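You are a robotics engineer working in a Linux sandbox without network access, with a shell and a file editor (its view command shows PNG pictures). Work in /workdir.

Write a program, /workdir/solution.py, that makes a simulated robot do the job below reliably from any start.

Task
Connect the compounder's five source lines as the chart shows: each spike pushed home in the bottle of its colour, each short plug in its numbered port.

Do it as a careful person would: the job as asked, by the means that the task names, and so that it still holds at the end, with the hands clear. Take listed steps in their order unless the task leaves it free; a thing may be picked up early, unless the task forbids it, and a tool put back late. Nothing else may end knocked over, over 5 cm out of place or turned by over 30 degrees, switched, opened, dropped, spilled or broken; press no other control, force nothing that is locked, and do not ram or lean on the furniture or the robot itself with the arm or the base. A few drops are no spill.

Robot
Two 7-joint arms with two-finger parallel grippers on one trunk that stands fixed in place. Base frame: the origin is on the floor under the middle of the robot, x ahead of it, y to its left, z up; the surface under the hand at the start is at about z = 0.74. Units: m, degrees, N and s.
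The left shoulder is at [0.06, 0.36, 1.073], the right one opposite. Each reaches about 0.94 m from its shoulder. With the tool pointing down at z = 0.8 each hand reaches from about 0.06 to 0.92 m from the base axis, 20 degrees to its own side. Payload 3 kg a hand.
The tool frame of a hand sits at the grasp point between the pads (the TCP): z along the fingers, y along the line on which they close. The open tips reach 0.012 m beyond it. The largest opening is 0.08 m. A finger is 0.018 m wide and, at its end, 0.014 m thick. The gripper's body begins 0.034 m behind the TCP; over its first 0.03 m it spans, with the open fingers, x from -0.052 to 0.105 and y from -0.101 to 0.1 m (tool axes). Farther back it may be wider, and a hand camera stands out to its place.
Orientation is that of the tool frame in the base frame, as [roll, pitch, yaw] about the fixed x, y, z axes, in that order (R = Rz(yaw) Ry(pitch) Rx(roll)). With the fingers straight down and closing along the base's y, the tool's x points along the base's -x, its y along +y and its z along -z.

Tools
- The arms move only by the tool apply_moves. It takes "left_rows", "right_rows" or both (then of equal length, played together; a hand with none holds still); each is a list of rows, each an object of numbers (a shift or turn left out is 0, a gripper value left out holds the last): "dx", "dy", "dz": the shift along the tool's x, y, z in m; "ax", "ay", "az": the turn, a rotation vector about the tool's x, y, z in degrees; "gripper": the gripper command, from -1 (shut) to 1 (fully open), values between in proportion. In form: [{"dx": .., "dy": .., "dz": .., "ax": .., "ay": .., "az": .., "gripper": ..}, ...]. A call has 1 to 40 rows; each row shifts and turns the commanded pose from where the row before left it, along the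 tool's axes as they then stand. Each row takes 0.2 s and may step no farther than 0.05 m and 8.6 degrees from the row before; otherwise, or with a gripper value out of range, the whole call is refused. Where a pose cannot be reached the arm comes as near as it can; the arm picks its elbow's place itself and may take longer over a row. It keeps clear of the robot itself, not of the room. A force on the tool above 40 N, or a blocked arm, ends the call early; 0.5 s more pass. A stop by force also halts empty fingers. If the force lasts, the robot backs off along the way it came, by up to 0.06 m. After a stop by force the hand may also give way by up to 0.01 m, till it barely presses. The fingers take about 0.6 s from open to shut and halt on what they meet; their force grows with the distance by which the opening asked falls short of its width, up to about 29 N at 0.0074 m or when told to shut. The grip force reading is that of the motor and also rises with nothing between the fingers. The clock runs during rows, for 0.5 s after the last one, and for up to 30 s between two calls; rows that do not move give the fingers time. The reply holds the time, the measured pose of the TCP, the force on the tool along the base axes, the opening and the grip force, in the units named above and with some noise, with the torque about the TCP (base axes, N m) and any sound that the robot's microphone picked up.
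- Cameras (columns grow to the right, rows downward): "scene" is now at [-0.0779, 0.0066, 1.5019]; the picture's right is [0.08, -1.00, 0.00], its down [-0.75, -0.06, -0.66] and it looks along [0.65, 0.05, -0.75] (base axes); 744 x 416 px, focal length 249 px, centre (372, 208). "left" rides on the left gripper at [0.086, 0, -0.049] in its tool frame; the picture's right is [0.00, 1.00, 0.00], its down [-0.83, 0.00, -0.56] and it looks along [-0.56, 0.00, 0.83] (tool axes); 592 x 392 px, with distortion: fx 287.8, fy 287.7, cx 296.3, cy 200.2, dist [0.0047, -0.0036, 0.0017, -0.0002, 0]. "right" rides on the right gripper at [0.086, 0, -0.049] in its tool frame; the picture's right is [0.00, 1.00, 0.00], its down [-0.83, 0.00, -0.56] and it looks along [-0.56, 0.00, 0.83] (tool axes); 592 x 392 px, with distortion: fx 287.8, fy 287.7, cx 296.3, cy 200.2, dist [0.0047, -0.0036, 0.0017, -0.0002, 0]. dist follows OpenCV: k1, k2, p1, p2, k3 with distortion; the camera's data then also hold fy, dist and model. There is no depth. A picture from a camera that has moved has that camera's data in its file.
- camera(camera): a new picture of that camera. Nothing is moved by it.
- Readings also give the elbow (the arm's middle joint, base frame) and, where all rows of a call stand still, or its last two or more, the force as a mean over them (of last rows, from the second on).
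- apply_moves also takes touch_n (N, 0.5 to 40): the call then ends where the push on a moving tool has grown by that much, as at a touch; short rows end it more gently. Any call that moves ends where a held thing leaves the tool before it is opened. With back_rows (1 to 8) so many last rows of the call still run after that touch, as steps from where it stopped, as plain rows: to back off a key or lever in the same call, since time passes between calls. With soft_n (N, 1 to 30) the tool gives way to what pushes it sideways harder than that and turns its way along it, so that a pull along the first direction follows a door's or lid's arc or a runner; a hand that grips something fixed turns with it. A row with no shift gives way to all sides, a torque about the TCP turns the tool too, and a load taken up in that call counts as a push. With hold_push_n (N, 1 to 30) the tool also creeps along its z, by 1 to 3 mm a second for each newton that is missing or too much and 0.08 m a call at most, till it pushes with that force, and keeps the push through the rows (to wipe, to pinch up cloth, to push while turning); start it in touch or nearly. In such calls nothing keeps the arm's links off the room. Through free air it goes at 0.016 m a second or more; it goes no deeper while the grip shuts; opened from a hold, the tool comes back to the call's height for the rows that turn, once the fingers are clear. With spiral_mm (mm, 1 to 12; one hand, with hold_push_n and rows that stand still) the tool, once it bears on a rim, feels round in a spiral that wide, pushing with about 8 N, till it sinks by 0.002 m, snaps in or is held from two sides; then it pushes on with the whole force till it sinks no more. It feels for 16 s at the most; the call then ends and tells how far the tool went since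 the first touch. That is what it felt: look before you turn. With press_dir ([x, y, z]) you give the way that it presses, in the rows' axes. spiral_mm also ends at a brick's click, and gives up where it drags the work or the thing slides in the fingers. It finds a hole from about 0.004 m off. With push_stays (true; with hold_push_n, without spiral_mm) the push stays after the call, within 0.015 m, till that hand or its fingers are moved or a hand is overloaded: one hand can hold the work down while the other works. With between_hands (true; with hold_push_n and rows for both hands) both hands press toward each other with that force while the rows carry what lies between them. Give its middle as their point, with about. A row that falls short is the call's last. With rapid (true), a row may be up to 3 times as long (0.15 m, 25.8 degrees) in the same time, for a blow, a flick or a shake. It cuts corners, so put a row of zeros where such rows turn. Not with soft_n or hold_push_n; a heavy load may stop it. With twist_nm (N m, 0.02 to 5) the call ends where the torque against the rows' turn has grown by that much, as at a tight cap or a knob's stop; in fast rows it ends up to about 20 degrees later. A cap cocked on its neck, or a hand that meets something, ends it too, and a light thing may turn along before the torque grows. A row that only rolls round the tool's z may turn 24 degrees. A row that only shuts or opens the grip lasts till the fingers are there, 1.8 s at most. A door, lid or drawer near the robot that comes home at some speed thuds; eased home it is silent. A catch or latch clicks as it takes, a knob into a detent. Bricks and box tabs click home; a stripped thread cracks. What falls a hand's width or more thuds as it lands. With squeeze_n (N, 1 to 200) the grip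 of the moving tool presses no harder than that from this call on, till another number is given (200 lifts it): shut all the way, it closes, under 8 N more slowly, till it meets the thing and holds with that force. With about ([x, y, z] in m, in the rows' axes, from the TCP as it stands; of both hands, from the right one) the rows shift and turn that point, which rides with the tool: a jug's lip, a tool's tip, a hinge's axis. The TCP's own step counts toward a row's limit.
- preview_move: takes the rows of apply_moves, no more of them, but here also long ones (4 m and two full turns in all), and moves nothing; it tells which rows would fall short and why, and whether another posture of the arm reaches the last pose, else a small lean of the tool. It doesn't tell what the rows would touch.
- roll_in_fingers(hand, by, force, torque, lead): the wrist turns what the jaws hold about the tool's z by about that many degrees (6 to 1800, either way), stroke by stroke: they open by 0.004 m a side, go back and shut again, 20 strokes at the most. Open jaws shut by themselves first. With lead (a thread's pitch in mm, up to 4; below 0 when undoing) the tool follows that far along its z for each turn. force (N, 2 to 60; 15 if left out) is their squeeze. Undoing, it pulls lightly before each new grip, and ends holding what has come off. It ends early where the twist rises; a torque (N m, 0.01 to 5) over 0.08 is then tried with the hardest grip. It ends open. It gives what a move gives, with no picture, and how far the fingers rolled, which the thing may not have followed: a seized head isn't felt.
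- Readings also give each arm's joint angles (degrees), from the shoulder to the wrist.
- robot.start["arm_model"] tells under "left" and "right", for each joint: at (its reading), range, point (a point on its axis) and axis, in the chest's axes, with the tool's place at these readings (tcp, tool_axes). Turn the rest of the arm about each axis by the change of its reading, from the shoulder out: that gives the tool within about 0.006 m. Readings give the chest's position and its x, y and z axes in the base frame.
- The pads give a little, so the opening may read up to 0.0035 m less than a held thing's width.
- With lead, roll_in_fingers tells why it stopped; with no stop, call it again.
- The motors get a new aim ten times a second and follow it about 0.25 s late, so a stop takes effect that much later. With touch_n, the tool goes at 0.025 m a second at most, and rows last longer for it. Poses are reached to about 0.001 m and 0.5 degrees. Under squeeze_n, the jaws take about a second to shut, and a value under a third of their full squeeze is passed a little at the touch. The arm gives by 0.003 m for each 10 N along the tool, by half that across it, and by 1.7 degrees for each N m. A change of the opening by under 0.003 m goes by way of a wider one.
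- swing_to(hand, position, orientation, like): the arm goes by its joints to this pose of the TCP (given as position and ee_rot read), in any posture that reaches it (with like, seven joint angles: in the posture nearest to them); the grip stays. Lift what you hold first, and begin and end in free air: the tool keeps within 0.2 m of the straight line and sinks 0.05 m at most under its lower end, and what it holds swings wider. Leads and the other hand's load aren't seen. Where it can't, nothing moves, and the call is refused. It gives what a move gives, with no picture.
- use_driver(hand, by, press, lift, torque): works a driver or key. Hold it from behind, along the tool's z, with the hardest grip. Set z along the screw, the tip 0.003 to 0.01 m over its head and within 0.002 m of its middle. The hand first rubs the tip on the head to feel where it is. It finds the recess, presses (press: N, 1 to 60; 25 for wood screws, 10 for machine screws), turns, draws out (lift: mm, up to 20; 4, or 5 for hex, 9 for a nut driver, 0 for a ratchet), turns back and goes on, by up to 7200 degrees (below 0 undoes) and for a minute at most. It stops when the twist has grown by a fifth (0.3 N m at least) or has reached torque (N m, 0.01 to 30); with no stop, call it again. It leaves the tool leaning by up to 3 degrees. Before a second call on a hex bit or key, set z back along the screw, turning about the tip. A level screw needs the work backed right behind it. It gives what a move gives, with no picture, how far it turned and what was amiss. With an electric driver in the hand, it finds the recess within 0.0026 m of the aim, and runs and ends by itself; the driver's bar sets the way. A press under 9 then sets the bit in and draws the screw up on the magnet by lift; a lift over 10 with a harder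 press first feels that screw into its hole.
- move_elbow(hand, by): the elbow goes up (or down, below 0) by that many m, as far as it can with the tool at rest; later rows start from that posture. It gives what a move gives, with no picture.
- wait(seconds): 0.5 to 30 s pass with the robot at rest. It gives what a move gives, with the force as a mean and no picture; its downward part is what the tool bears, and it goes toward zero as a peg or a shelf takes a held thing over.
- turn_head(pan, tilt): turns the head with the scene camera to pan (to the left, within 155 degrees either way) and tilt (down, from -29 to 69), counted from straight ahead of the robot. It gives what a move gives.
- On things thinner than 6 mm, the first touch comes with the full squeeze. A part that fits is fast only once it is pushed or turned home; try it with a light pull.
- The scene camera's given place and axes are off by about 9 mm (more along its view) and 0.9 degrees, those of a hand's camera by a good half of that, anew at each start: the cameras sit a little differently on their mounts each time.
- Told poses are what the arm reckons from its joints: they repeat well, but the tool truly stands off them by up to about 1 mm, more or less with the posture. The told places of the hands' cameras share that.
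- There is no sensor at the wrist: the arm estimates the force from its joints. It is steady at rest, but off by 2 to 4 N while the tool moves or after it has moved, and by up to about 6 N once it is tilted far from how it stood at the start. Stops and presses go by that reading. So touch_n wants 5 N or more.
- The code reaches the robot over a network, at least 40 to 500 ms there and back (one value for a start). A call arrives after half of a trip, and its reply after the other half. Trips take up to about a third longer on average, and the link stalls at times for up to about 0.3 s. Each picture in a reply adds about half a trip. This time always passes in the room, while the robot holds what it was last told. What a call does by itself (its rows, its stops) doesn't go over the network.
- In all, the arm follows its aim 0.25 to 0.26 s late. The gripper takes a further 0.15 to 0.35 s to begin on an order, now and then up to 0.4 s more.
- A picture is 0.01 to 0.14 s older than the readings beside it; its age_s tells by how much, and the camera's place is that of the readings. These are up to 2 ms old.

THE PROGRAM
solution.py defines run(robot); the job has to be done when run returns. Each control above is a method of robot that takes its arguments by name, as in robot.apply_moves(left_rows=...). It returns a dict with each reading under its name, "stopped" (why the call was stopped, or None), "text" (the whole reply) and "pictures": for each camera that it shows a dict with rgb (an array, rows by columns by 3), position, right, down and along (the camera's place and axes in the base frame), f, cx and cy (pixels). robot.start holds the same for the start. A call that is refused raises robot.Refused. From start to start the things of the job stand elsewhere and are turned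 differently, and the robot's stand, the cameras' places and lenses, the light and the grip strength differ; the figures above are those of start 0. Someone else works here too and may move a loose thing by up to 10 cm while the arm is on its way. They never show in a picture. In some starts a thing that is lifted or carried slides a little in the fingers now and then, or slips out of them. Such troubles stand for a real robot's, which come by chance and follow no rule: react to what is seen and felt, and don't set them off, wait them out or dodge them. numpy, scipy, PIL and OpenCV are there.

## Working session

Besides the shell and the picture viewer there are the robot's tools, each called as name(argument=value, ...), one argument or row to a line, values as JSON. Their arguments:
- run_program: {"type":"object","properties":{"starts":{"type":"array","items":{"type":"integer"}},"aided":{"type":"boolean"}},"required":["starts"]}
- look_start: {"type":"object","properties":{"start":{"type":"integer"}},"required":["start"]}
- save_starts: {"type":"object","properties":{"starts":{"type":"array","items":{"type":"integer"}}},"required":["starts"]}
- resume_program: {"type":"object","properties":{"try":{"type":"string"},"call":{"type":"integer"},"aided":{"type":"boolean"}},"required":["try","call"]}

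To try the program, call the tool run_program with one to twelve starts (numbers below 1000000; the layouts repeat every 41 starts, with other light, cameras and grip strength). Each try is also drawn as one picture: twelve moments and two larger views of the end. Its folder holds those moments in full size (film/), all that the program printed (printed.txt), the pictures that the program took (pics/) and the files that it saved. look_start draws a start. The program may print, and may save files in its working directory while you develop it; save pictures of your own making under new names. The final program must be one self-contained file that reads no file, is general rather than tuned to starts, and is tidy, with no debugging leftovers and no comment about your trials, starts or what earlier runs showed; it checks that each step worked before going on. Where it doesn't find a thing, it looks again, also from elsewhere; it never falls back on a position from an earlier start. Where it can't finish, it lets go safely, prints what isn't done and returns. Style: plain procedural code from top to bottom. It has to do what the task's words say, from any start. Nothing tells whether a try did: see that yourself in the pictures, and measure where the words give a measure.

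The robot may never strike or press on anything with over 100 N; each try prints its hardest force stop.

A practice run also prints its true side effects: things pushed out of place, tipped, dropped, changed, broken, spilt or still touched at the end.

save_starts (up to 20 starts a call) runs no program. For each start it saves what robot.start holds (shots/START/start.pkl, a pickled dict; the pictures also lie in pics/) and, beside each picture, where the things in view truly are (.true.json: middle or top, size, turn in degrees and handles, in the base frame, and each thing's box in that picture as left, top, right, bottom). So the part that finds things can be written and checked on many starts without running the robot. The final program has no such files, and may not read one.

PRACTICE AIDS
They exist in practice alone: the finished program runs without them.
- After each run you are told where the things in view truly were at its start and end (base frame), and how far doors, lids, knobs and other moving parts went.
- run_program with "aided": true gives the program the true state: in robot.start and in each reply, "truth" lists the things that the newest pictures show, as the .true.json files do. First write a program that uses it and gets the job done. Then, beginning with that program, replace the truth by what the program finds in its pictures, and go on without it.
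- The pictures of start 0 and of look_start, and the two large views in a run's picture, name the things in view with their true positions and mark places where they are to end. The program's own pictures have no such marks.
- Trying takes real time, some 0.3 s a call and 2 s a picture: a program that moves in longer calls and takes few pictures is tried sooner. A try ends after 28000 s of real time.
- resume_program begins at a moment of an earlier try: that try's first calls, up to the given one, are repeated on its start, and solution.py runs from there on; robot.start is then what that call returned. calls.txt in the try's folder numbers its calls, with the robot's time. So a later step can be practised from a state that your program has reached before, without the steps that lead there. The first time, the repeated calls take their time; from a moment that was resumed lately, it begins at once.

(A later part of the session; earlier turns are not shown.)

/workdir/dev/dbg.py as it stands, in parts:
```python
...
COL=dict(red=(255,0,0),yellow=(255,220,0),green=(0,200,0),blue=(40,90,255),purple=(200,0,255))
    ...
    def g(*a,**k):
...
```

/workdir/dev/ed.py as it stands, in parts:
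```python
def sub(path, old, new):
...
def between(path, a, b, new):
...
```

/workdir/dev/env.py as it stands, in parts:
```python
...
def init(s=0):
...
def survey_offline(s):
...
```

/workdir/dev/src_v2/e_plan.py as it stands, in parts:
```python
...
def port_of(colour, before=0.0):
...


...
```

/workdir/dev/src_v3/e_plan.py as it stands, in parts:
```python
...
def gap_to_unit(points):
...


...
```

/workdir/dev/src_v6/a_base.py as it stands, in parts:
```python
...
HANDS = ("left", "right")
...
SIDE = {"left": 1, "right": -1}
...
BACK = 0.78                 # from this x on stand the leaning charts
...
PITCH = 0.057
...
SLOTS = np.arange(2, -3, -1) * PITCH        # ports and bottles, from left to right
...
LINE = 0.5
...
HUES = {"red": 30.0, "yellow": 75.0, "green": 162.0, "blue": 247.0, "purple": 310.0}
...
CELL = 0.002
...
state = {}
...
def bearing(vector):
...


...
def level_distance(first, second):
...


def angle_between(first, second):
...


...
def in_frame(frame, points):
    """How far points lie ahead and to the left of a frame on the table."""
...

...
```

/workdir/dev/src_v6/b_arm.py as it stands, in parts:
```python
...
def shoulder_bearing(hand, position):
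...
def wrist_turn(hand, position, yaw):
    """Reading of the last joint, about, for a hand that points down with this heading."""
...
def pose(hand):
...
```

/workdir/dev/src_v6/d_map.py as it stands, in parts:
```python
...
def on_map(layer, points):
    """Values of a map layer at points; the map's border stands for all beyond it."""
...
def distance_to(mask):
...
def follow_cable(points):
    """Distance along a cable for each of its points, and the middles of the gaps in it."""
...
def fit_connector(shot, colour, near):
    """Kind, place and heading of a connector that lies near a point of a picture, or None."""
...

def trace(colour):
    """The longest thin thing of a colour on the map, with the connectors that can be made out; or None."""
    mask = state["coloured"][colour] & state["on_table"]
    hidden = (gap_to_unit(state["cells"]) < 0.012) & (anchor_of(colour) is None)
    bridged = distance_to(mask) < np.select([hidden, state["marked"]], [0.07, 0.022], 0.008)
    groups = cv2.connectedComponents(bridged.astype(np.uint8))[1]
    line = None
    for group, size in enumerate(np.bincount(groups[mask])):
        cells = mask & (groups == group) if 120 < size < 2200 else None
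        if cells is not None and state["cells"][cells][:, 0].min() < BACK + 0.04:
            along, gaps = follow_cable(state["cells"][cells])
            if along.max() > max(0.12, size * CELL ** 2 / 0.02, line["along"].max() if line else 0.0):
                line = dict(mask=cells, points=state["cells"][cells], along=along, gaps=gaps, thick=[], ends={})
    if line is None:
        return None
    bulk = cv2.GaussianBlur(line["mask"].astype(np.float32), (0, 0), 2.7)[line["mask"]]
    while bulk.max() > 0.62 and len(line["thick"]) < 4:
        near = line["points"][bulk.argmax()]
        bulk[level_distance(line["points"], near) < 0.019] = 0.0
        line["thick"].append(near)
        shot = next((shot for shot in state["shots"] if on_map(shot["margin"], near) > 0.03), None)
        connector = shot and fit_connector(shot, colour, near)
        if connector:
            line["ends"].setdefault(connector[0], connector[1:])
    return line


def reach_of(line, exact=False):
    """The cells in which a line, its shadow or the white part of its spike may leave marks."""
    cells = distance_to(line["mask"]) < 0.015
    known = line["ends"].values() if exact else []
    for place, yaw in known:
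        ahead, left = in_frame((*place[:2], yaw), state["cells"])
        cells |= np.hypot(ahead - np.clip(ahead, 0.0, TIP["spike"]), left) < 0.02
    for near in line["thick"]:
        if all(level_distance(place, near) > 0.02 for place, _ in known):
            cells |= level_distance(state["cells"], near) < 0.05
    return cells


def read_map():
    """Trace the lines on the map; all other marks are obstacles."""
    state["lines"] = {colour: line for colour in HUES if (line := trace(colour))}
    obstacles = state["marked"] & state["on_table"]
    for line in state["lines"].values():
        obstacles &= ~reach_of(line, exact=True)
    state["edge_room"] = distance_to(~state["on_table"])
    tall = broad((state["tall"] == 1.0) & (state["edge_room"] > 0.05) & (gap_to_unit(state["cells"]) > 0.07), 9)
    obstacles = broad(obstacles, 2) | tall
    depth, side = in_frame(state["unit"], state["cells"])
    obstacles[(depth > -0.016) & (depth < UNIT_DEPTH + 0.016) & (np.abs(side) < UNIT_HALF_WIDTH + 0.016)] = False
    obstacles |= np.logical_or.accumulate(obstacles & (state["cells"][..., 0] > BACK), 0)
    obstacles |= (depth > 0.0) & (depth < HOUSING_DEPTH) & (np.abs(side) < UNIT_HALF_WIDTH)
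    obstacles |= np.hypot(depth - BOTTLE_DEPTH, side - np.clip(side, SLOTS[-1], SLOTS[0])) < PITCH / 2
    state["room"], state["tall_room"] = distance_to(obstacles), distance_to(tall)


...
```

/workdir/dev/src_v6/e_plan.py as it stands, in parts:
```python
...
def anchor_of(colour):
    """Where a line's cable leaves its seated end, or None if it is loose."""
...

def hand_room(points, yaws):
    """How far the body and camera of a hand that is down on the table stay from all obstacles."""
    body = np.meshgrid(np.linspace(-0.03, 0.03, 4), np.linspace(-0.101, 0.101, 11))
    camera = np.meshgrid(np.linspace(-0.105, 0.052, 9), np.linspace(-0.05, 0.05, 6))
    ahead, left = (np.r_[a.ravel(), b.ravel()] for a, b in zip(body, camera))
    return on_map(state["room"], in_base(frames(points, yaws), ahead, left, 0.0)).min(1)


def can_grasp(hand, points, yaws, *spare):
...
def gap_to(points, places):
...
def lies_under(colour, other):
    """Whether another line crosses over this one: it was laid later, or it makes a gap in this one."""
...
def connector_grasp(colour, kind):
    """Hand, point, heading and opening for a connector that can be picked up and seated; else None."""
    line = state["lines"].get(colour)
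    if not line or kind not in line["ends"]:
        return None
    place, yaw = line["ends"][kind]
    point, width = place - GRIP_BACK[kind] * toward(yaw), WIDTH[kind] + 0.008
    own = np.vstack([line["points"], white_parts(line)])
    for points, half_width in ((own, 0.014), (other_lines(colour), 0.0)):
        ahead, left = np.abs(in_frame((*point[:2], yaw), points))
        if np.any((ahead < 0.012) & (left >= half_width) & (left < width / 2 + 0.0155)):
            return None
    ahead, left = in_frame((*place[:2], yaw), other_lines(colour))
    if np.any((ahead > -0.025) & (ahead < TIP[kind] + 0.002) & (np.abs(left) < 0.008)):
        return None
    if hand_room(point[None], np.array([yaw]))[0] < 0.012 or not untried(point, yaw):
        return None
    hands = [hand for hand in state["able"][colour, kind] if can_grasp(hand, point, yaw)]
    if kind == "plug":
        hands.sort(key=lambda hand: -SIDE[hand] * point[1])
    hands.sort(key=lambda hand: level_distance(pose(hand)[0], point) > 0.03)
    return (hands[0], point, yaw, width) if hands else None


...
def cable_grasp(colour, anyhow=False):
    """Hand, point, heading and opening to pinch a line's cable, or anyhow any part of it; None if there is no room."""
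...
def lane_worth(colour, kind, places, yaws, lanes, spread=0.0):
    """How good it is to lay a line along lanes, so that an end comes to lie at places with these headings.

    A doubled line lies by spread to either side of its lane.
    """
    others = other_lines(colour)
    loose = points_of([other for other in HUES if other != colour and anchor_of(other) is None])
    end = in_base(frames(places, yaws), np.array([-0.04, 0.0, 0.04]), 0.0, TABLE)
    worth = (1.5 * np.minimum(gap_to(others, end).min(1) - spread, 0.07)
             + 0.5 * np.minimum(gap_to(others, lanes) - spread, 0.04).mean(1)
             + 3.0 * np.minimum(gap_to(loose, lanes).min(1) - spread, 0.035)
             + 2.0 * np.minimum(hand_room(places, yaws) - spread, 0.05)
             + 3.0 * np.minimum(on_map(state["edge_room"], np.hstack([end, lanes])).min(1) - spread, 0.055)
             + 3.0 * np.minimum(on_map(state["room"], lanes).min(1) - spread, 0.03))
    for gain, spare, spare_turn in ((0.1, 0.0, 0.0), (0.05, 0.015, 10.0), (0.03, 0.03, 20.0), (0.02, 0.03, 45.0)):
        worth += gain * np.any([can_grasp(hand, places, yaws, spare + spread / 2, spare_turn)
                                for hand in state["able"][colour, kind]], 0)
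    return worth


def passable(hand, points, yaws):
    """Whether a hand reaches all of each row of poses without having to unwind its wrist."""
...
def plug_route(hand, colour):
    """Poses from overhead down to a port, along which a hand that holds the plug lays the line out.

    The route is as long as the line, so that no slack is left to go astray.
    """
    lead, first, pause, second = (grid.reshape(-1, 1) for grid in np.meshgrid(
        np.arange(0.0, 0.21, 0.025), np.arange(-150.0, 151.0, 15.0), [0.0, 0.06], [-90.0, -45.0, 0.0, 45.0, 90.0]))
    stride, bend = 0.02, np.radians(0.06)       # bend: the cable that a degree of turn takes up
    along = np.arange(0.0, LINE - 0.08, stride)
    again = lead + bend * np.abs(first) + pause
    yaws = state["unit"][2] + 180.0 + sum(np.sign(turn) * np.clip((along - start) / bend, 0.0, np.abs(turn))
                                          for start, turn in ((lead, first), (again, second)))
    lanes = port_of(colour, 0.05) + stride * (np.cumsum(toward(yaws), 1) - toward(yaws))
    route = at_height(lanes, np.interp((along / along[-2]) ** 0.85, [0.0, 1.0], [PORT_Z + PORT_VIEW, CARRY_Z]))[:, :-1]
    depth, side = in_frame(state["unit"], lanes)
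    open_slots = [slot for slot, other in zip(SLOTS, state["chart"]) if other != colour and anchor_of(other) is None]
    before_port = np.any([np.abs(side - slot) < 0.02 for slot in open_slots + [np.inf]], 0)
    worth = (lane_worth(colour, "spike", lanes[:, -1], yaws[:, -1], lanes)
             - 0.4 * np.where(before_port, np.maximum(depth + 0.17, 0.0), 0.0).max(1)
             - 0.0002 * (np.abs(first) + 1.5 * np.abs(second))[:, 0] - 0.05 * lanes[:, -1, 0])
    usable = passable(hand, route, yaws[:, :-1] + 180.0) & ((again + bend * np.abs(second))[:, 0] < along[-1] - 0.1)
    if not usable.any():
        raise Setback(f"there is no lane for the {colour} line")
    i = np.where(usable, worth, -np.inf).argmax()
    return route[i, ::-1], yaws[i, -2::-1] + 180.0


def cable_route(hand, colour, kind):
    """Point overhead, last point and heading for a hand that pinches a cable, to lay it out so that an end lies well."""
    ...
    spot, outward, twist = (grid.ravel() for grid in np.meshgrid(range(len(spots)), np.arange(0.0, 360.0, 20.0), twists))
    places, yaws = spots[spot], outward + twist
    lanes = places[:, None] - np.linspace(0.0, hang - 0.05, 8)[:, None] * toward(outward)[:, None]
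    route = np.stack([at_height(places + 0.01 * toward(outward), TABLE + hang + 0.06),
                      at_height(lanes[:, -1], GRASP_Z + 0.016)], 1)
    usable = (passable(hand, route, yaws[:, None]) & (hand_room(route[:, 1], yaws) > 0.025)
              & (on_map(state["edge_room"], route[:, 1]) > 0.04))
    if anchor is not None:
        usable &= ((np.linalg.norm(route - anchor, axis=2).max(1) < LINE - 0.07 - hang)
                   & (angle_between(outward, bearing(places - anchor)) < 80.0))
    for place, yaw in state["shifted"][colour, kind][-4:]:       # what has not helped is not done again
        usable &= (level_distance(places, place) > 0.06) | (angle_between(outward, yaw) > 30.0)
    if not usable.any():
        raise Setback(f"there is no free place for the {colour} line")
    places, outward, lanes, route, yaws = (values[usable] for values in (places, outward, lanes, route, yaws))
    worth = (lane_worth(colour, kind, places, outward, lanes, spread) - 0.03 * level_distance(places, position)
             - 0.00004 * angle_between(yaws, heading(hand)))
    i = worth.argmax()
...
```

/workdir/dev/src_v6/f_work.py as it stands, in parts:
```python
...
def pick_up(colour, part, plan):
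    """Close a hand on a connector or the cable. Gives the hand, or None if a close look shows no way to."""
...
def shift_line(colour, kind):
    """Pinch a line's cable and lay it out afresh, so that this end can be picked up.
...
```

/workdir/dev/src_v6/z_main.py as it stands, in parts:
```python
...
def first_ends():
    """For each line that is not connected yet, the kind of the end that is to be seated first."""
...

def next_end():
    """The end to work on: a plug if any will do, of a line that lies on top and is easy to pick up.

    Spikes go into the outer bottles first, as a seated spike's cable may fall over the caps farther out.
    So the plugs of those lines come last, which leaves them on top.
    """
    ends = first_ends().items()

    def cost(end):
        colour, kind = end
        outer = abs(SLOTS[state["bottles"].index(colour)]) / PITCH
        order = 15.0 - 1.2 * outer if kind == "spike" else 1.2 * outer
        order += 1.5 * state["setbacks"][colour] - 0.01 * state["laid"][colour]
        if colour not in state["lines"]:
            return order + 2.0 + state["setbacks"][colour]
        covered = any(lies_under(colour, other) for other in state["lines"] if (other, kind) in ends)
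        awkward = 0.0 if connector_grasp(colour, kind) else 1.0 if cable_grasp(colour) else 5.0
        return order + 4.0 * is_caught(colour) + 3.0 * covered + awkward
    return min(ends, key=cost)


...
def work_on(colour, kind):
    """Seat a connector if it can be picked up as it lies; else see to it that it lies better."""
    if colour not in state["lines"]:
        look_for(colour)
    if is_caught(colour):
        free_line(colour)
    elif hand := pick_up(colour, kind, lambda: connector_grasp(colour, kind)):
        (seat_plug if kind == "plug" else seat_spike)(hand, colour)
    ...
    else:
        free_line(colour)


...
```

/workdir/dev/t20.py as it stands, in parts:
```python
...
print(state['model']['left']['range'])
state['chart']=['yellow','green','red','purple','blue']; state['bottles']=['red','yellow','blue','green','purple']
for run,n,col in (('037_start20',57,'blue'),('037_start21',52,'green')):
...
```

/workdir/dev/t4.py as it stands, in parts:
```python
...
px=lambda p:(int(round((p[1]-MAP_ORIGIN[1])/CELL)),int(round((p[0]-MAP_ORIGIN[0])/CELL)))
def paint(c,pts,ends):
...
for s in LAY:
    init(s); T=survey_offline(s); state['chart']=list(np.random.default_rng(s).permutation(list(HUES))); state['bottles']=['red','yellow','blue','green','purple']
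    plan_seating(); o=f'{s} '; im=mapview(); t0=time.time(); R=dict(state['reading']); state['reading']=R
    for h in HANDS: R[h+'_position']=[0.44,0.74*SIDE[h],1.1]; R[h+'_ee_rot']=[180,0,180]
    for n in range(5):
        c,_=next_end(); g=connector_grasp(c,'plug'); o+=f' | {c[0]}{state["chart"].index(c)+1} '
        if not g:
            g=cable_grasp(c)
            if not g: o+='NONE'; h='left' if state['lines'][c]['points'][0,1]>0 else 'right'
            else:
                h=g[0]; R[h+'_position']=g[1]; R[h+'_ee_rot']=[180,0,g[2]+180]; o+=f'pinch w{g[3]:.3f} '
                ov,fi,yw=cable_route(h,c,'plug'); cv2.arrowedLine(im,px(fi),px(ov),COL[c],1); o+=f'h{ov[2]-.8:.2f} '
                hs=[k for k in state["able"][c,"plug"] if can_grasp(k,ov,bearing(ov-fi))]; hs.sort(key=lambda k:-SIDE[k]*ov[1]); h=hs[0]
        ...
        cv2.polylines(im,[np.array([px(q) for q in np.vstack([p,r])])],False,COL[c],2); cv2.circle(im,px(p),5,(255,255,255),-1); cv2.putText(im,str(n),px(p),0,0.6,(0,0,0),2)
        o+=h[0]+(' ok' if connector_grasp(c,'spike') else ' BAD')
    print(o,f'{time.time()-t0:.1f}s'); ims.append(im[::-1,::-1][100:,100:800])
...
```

View /workdir/v/a.png

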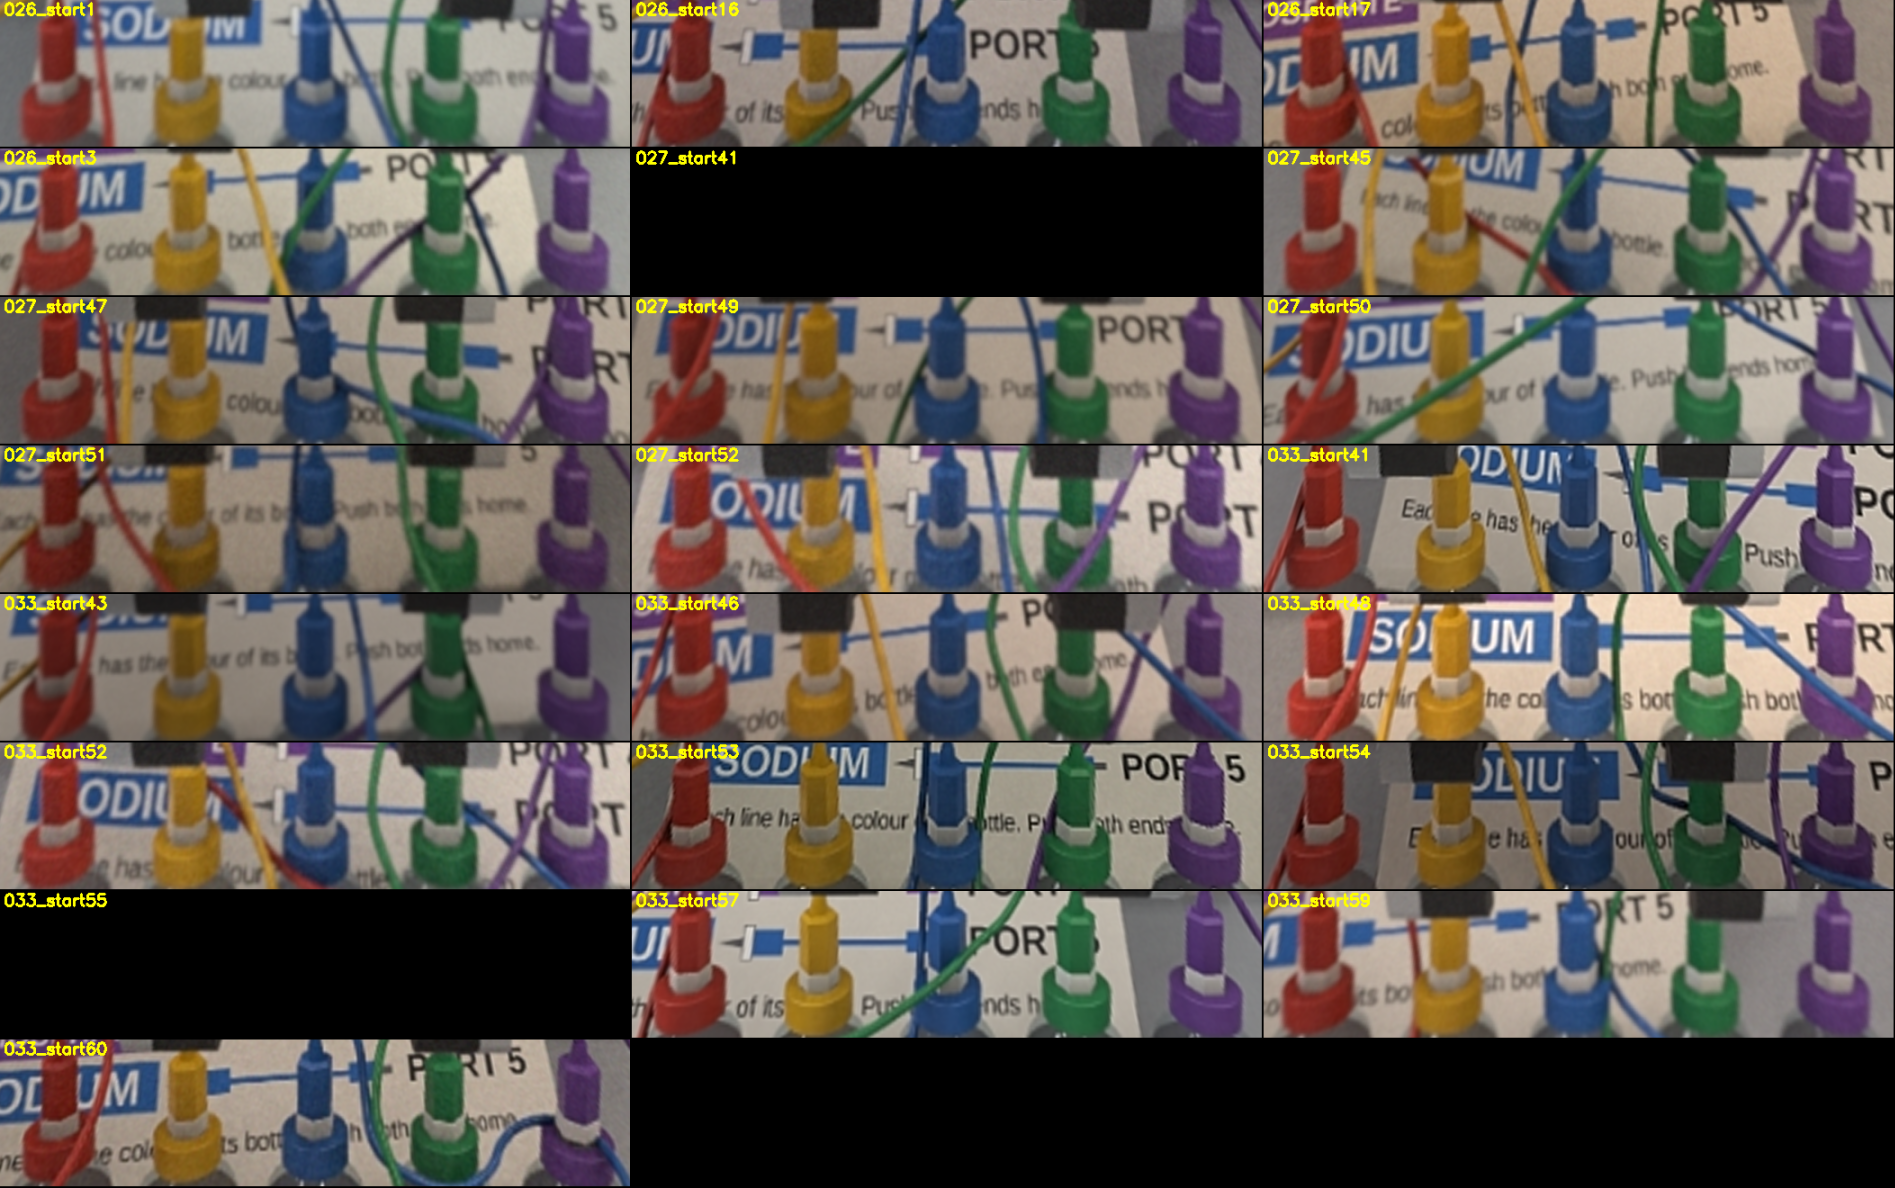

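```bash
cd /workdir; cat dev/ed.py; cat > /tmp/p1.py <<'E'
exec(open('/workdir/dev/ed.py').read())
P='/workdir/src/e_plan.py'
sub(P,'''def hand_room(points, yaws):''','''def seating_risk(hand, colour, kind, places, yaws):
    """From 0 to 3, how much a line's cable will be in the way if a hand seats a connector that lies so.

    The cable of a seated spike arches to the side of the hand that seated it, which should not be over an open cap.
    If the hand has twisted it on the way, the arch is so wide that it catches on the hand.
    """
    if kind == "plug":
        return np.zeros(np.shape(yaws))
    bottle, side = state["bottles"].index(colour), SIDE[hand]
    over_cap = side * SLOTS[bottle] < 0.0 and (state["bottles"][bottle - side], kind) not in state["seated"]
    way = bearing(places - port_of(colour))
    as_laid = side * way % 360.0 - 360.0 + side * ((yaws - way + 180.0) % 360.0 - 180.0)
    as_taken = wrist_turn(hand, places, yaws) + side * shoulder_bearing(hand, places)
    return over_cap + 2.0 * (np.abs(as_taken - as_laid) > 180.0)


def hand_room(points, yaws):''')
sub(P,'''    hands = [hand for hand in state["able"][colour, kind] if can_grasp(hand, point, yaw)]
    if kind == "plug":
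        hands.sort(key=lambda hand: -SIDE[hand] * point[1])
    hands.sort(key=lambda hand: level_distance(pose(hand)[0], point) > 0.03)
    return''','''    risk = {hand: seating_risk(hand, colour, kind, point, yaw) for hand in HANDS}
    bearable = len(state["shifted"][colour, kind]) + state["setbacks"][colour]
    hands = [hand for hand in state["able"][colour, kind] if can_grasp(hand, point, yaw) and risk[hand] <= bearable]
    if kind == "plug":
        hands.sort(key=lambda hand: -SIDE[hand] * point[1])
    hands.sort(key=lambda hand: (risk[hand], level_distance(pose(hand)[0], point) > 0.03))
    return''')
sub(P,'''        worth += gain * np.any([can_grasp(hand, places, yaws, spare + spread / 2, spare_turn)
                                for hand in state["able"][colour, kind]], 0)''','''        worth += gain * np.max([can_grasp(hand, places, yaws, spare + spread / 2, spare_turn)
                                * 0.5 ** seating_risk(hand, colour, kind, places, yaws)
                                for hand in state["able"][colour, kind]], 0)''')
E
python /tmp/p1.py
python - <<'E'
s=open('/workdir/dev/t4.py').read()
s=s.replace("state['chart']=list(np.random.default_rng(s).permutation(list(HUES)))","state['chart']=['yellow','green','red','purple','blue']")
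s=s.replace("""o+=h[0]+(' ok' if connector_grasp(c,'spike') else ' BAD')""","""g=connector_grasp(c,'spike'); o+=h[0]+(' '+g[0][0].upper() if g else ' BAD')""")
s=s.replace("o+=f'pinch w{g[3]:.3f} '","o+='p '").replace("; o+=f'h{ov[2]-.8:.2f} '","")
open('/workdir/dev/t4.py','w').write(s)
E
python dev/t4.py
```

```text
def sub(path, old, new):
    s=open(path).read(); assert s.count(old)==1,(path,old,s.count(old)); open(path,'w').write(s.replace(old,new))
def between(path, a, b, new):
    s=open(path).read(); i=s.index(a); j=s.index(b,i) if b else len(s); open(path,'w').write(s[:i]+new+s[j:])
0  | b5 r L | y1 l BAD | g2 p r BAD | r3 r L | p4 p l R 1.3s
1  | y1 l BAD | r3 r L | b5 r L | p4 p l R | g2 p r BAD 1.1s
2  | b5 p r L | g2 p r BAD | r3 p r L | y1 p l L | p4 p l R 2.0s
4  | y1 p r L | g2 p r BAD | b5 r R | r3 p r L | p4 p r R 1.7s
5  | b5 r L | y1 l L | g2 p r BAD | r3 r L | p4 p l R 1.2s
6  | b5 p l R | y1 p r L | g2 p l R | r3 r L | p4 p l R 1.8s
9  | b5 p r L | g2 p l R | r3 p r L | p4 p l R | y1 p l BAD 2.1s
10  | b5 r L | y1 p r L | r3 r L | g2 r R | p4 p r BAD 1.0s
16  | b5 r L | y1 l L | r3 p r L | p4 p l R | g2 p l R 1.3s
17  | y1 p l L | g2 p r BAD | b5 p r L | r3 r L | p4 p l R 1.5s
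18  | b5 r L | y1 l BAD | r3 p r L | g2 r R | p4 p l R 1.2s
19  | y1 p r L | g2 p r R | b5 r L | r3 r L | p4 p l R 1.2s
```

View /workdir/v/a.png

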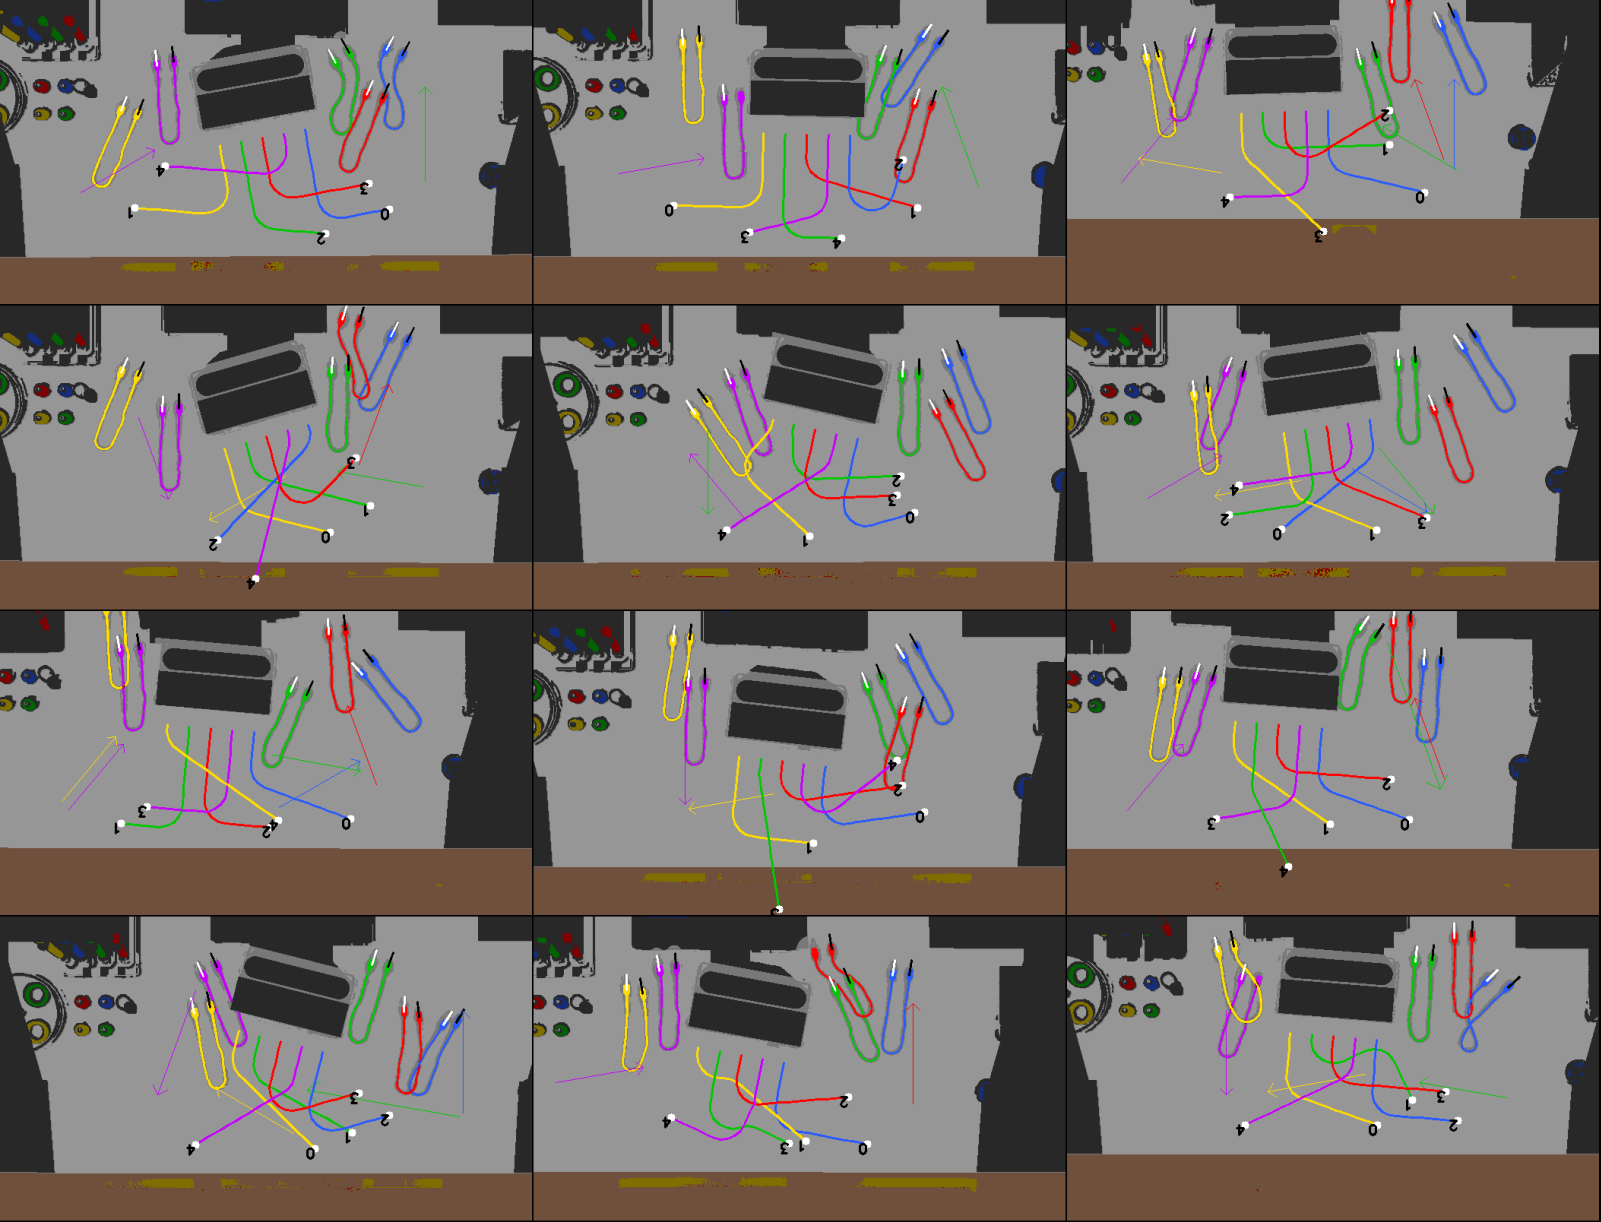

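```bash
cd /workdir; cat > /tmp/p2.py <<'E'
exec(open('/workdir/dev/ed.py').read())
P='/workdir/src/e_plan.py'
sub(P,'''    depth, side = in_frame(state["unit"], lanes)
    open_slots''','''    turns = SIDE[hand] * (yaws[:, :-1] - 180.0 - shoulder_bearing(hand, route))
    lags = turns - np.clip(turns, -190.0, 100.0)        # the hand points along the lane as far as its wrist turns
    headings, lag = yaws[:, :-1] - 180.0 - SIDE[hand] * lags, np.abs(lags).max(1)
    depth, side = in_frame(state["unit"], lanes)
    open_slots''')
sub(P,'''[:, 0] - 0.05 * lanes[:, -1, 0])
    usable = passable(hand, route, yaws[:, :-1] + 180.0) & ((again + bend * np.abs(second))[:, 0] < along[-1] - 0.1)''','''[:, 0] - 0.0004 * lag - 0.05 * lanes[:, -1, 0])
    usable = passable(hand, route, headings) & (lag < 75.0) & ((again + bend * np.abs(second))[:, 0] < along[-1] - 0.1)''')
sub(P,"return route[i, ::-1], yaws[i, -2::-1] + 180.0","return route[i, ::-1], headings[i, ::-1]")
sub(P,'''    worth = (1.5 * np.minimum(gap_to(others, end)''','''    edge_room = on_map(state["edge_room"], np.hstack([end, lanes])).min(1) - spread
    worth = (1.5 * np.minimum(gap_to(others, end)''')
sub(P,'''3.0 * np.minimum(on_map(state["edge_room"], np.hstack([end, lanes])).min(1) - spread, 0.055)''','''3.0 * np.minimum(edge_room, 0.055) + 10.0 * np.minimum(edge_room, 0.02)''')
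E
python /tmp/p2.py; python dev/t4.py
```

```text
0  | b5 r L | y1 l L | g2 p r R | r3 r L | p4 p l R 1.2s
1  | y1 l L | r3 r L | b5 r R | p4 p l R | g2 p r R 1.1s
2  | b5 p r L | g2 p r BAD | r3 p r L | y1 p l L | p4 p l R 2.1s
4  | y1 p r L | g2 p r R | b5 r L | r3 p r L | p4 p r R 1.9s
5  | b5 r R | y1 l L | g2 p l R | r3 r L | p4 p l R 1.3s
6  | b5 p l R | y1 p r L | g2 p l R | r3 r L | p4 p l R 2.1s
9  | b5 p r L | g2 p l R | r3 p r L | p4 p l R | y1 p l L 2.5s
10  | b5 r L | y1 p r L | r3 r L | g2 r BAD | p4 p r R 1.4s
16  | b5 r L | y1 l L | r3 p r L | p4 p l R | g2 p l R 2.0s
17  | y1 p l L | g2 p r R | b5 p r L | r3 r L | p4 p l R 2.1s
18  | b5 r L | y1 l L | r3 p r L | g2 r BAD | p4 p l R 1.5s
19  | y1 p r L | g2 p r R | b5 r L | r3 r L | p4 p l R 1.5s
```

View /workdir/v/a.png

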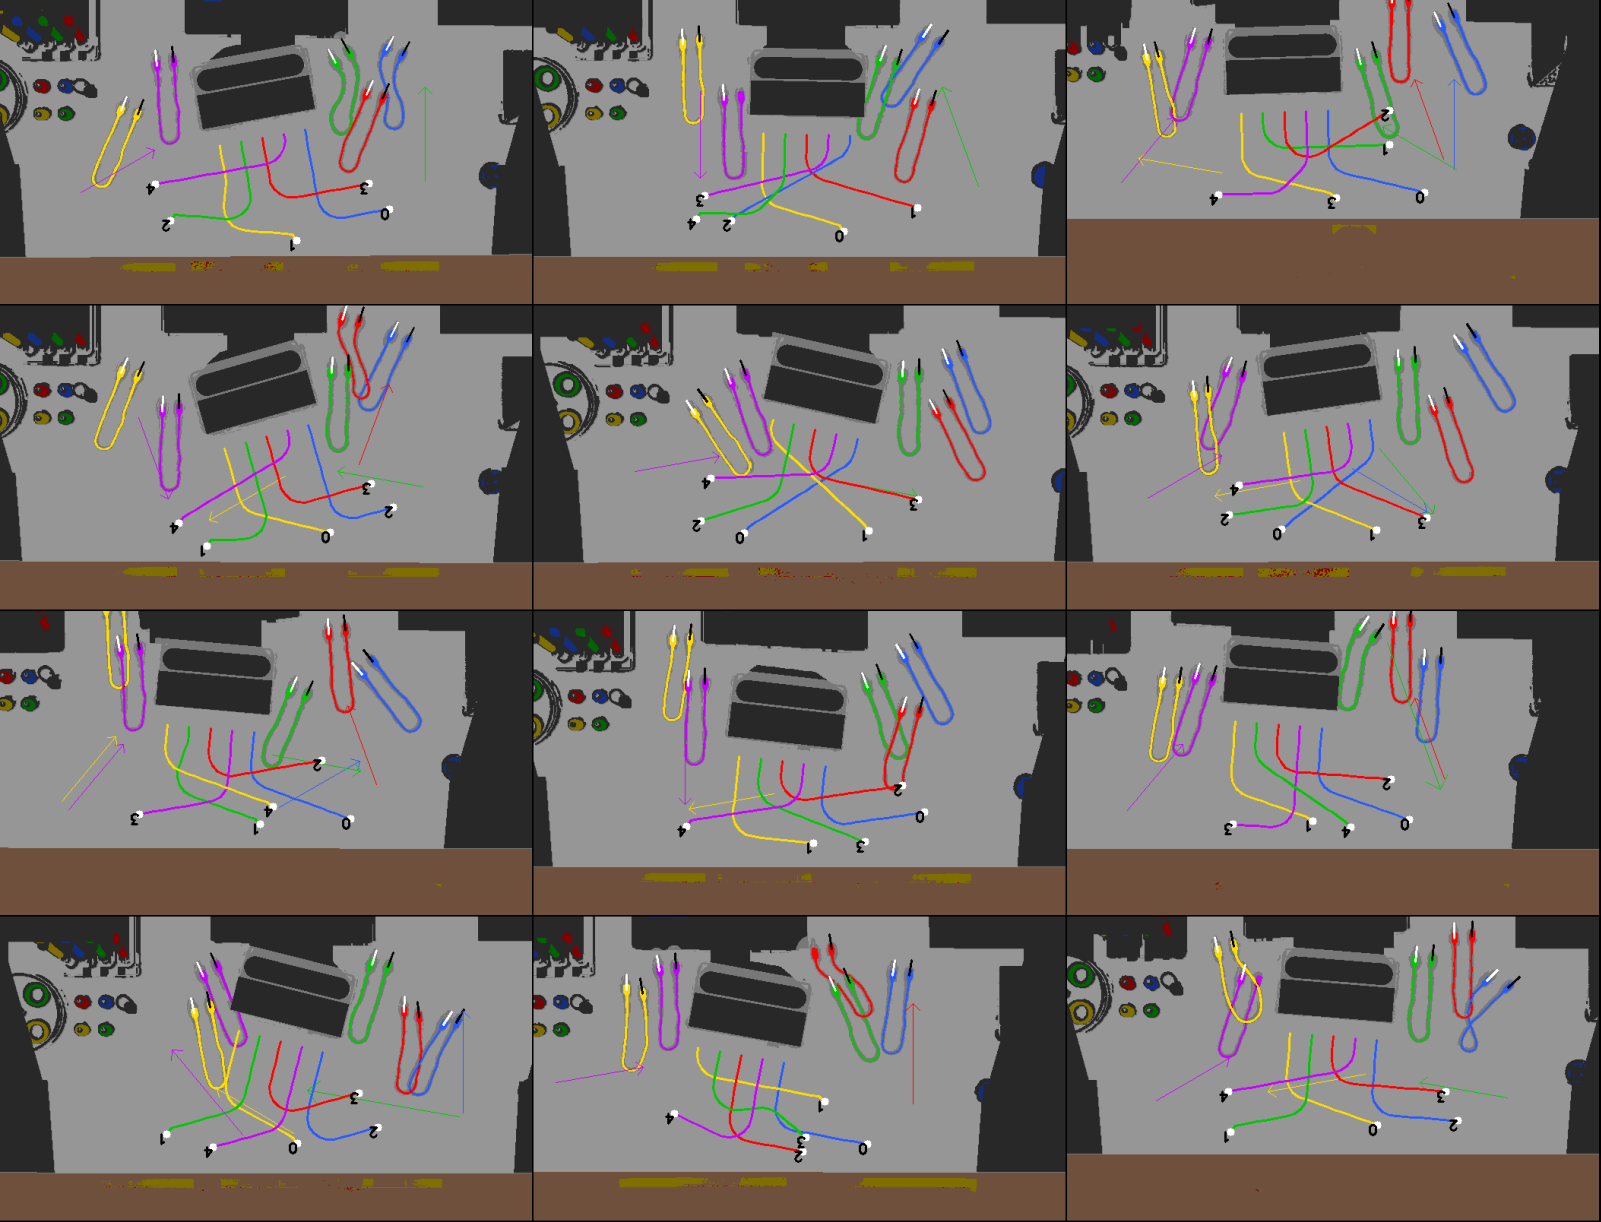

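```bash
cd /workdir; cat > /tmp/p3.py <<'E'
exec(open('/workdir/dev/ed.py').read())
Z='/workdir/src/z_main.py'; P='/workdir/src/e_plan.py'; D='/workdir/src/d_map.py'
sub(Z,'''def next_end():''','''def rank(colour):
    """0 for the line of the middle bottle, up to 2 for those of the outermost."""
    return abs(state["bottles"].index(colour) - len(HUES) // 2)


def lowest_rank(colour):
    """The lowest rank of a line and of the loose ones that it has been lying on from the start."""
    untouched = colour in state["lines"] and not state["laid"][colour]
    under = [other for other in state["lines"] if untouched and anchor_of(other) is None and lies_under(other, colour)]
    return min(map(rank, under + [colour]))


def next_end():''')
sub(Z,'''        outer = abs(SLOTS[state["bottles"].index(colour)]) / PITCH
        order = 15.0 - 1.2 * outer if kind == "spike" else 1.2 * outer
''','''        order = 15.0 - 1.2 * rank(colour) if kind == "spike" else 1.2 * lowest_rank(colour)
''')
sub(Z,'''    """Seat a connector if it can be picked up as it lies; else see to it that it lies better."""''','''    """Seat a connector if it is its turn and it can be picked up as it lies; else see to it that it lies better."""''')
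sub(Z,'''    elif hand := pick_up(colour, kind, lambda: connector_grasp(colour, kind)):''','''    elif lowest_rank(colour) < rank(colour) and cable_grasp(colour):
        shift_line(colour, kind)
    elif hand := pick_up(colour, kind, lambda: connector_grasp(colour, kind)):''')
sub(P,'''        usable &= ((np.linalg.norm(route - anchor, axis=2).max(1) < LINE - 0.07 - hang)
''','''        bend = 0.0004 * angle_between(bearing(places - anchor), state["unit"][2] + 180.0)
        usable &= ((np.linalg.norm(route - anchor, axis=2).max(1) < LINE - 0.08 - hang - bend)
''')
between(D,'def trace(colour):','def reach_of(','''def make_out_ends(colour, line):
    """Note where a line is thick, and the connectors that can be made out there."""
    bulk = cv2.GaussianBlur(line["mask"].astype(np.float32), (0, 0), 2.7)[line["mask"]]
    while bulk.max() > 0.62 and len(line["thick"]) < 4:
        near = line["points"][bulk.argmax()]
        bulk[level_distance(line["points"], near) < 0.019] = 0.0
        line["thick"].append(near)
        shot = next((shot for shot in state["shots"] if on_map(shot["margin"], near) > 0.03), None)
        connector = shot and fit_connector(shot, colour, near)
        if connector:
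            line["ends"].setdefault(connector[0], connector[1:])


def trace(colour):
    """The thin thing of a colour on the map that is most like a line, or None.

    Of a line that hangs from its bottle, only a short piece may lie on the table.
    """
    mask, anchor = state["coloured"][colour] & state["on_table"], anchor_of(colour)
    if anchor is not None:
        mask &= np.linalg.norm(state["cells"] - anchor, axis=2) < LINE
    hidden = (gap_to_unit(state["cells"]) < 0.012) & (anchor is None)
    bridged = distance_to(mask) < np.select([hidden, state["marked"]], [0.07, 0.022], 0.008)
    groups = cv2.connectedComponents(bridged.astype(np.uint8))[1]
    shortest = 0.04 if (colour, "spike") in state["seated"] else 0.12
    lines = []
    for group, size in enumerate(np.bincount(groups[mask])):
        cells = mask & (groups == group) if 2.0 * shortest / CELL < size < 2200 else None
        if cells is not None and state["cells"][cells][:, 0].min() < BACK + 0.04:
            along, gaps = follow_cable(state["cells"][cells])
            if along.max() > max(shortest, size * CELL ** 2 / 0.02):
                lines.append(dict(mask=cells, points=state["cells"][cells], along=along, gaps=gaps, thick=[], ends={}))
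                make_out_ends(colour, lines[-1])
    return max(lines, key=lambda line: line["along"].max() + 0.15 * bool(line["ends"]), default=None)


''')
sub(D,'''    state["lines"] = {colour: line for colour in HUES if (line := trace(colour))}''','''    state["lines"] = {colour: line for colour in first_ends() if (line := trace(colour))}''')
E
python /tmp/p3.py
python - <<'E'
s=open('/workdir/dev/t4.py').read()
s=s.replace("""    for n in range(5):
        c,_=next_end();""","""    for n in range(5):
        c,_=next_end()
        while lowest_rank(c)<rank(c) and cable_grasp(c):
            g=cable_grasp(c); h=g[0]; R[h+'_position']=g[1]; R[h+'_ee_rot']=[180,0,g[2]+180]; ov,fi,yw=cable_route(h,c,'plug'); state['laid'][c]=0.5
            paint(c,np.array([ov,fi]),{}); cv2.arrowedLine(im,px(fi),px(ov),COL[c],3); o+=f' | away {c[0]}'; c,_=next_end()
        pass;""")
s=s.replace("init(s); T=survey_offline(s); state['chart']=['yellow','green','red','purple','blue'];","init(s); T=survey_offline(s); state['chart']=['yellow','green','red','purple','blue'];")
open('/workdir/dev/t4.py','w').write(s)
E
python dev/t4.py
```

```text
0  | b5 r L | y1 l L | g2 p r R | r3 r L | p4 p l R 1.5s
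1  | y1 l L | r3 r L | b5 r R | p4 p l R | g2 p r R 1.3s
2  | b5 p r L | g2 p r BAD | r3 p r L | y1 p l L | p4 p l R 2.4s
4  | away r | b5 r L | y1 p r L | g2 p r R | r3 p r L | p4 p r R 2.1s
5  | b5 r R | y1 l L | g2 p l R | r3 r L | p4 p l R 1.6s
6  | b5 p l R | y1 p r L | g2 p l R | r3 r L | p4 p l R 2.3s
9  | b5 p r L | g2 p l R | away p | y1 p l L | p4 p l R | r3 p r L 2.8s
10  | b5 r L | away r | g2 r BAD | y1 p r L | r3 p r L | p4 p r R 2.5s
16  | b5 r L | y1 l L | r3 p r L | p4 p l R | g2 p l R 2.1s
17  | y1 p l L | g2 p r R | away r | b5 p r R | r3 p r L | p4 p l R 2.7s
18  | b5 r L | y1 l L | away r | g2 r R | r3 p r L | p4 p l R 1.5s
19  | y1 p r L | g2 p r R | away r | b5 r L | r3 p r L | p4 p l R 1.9s
```

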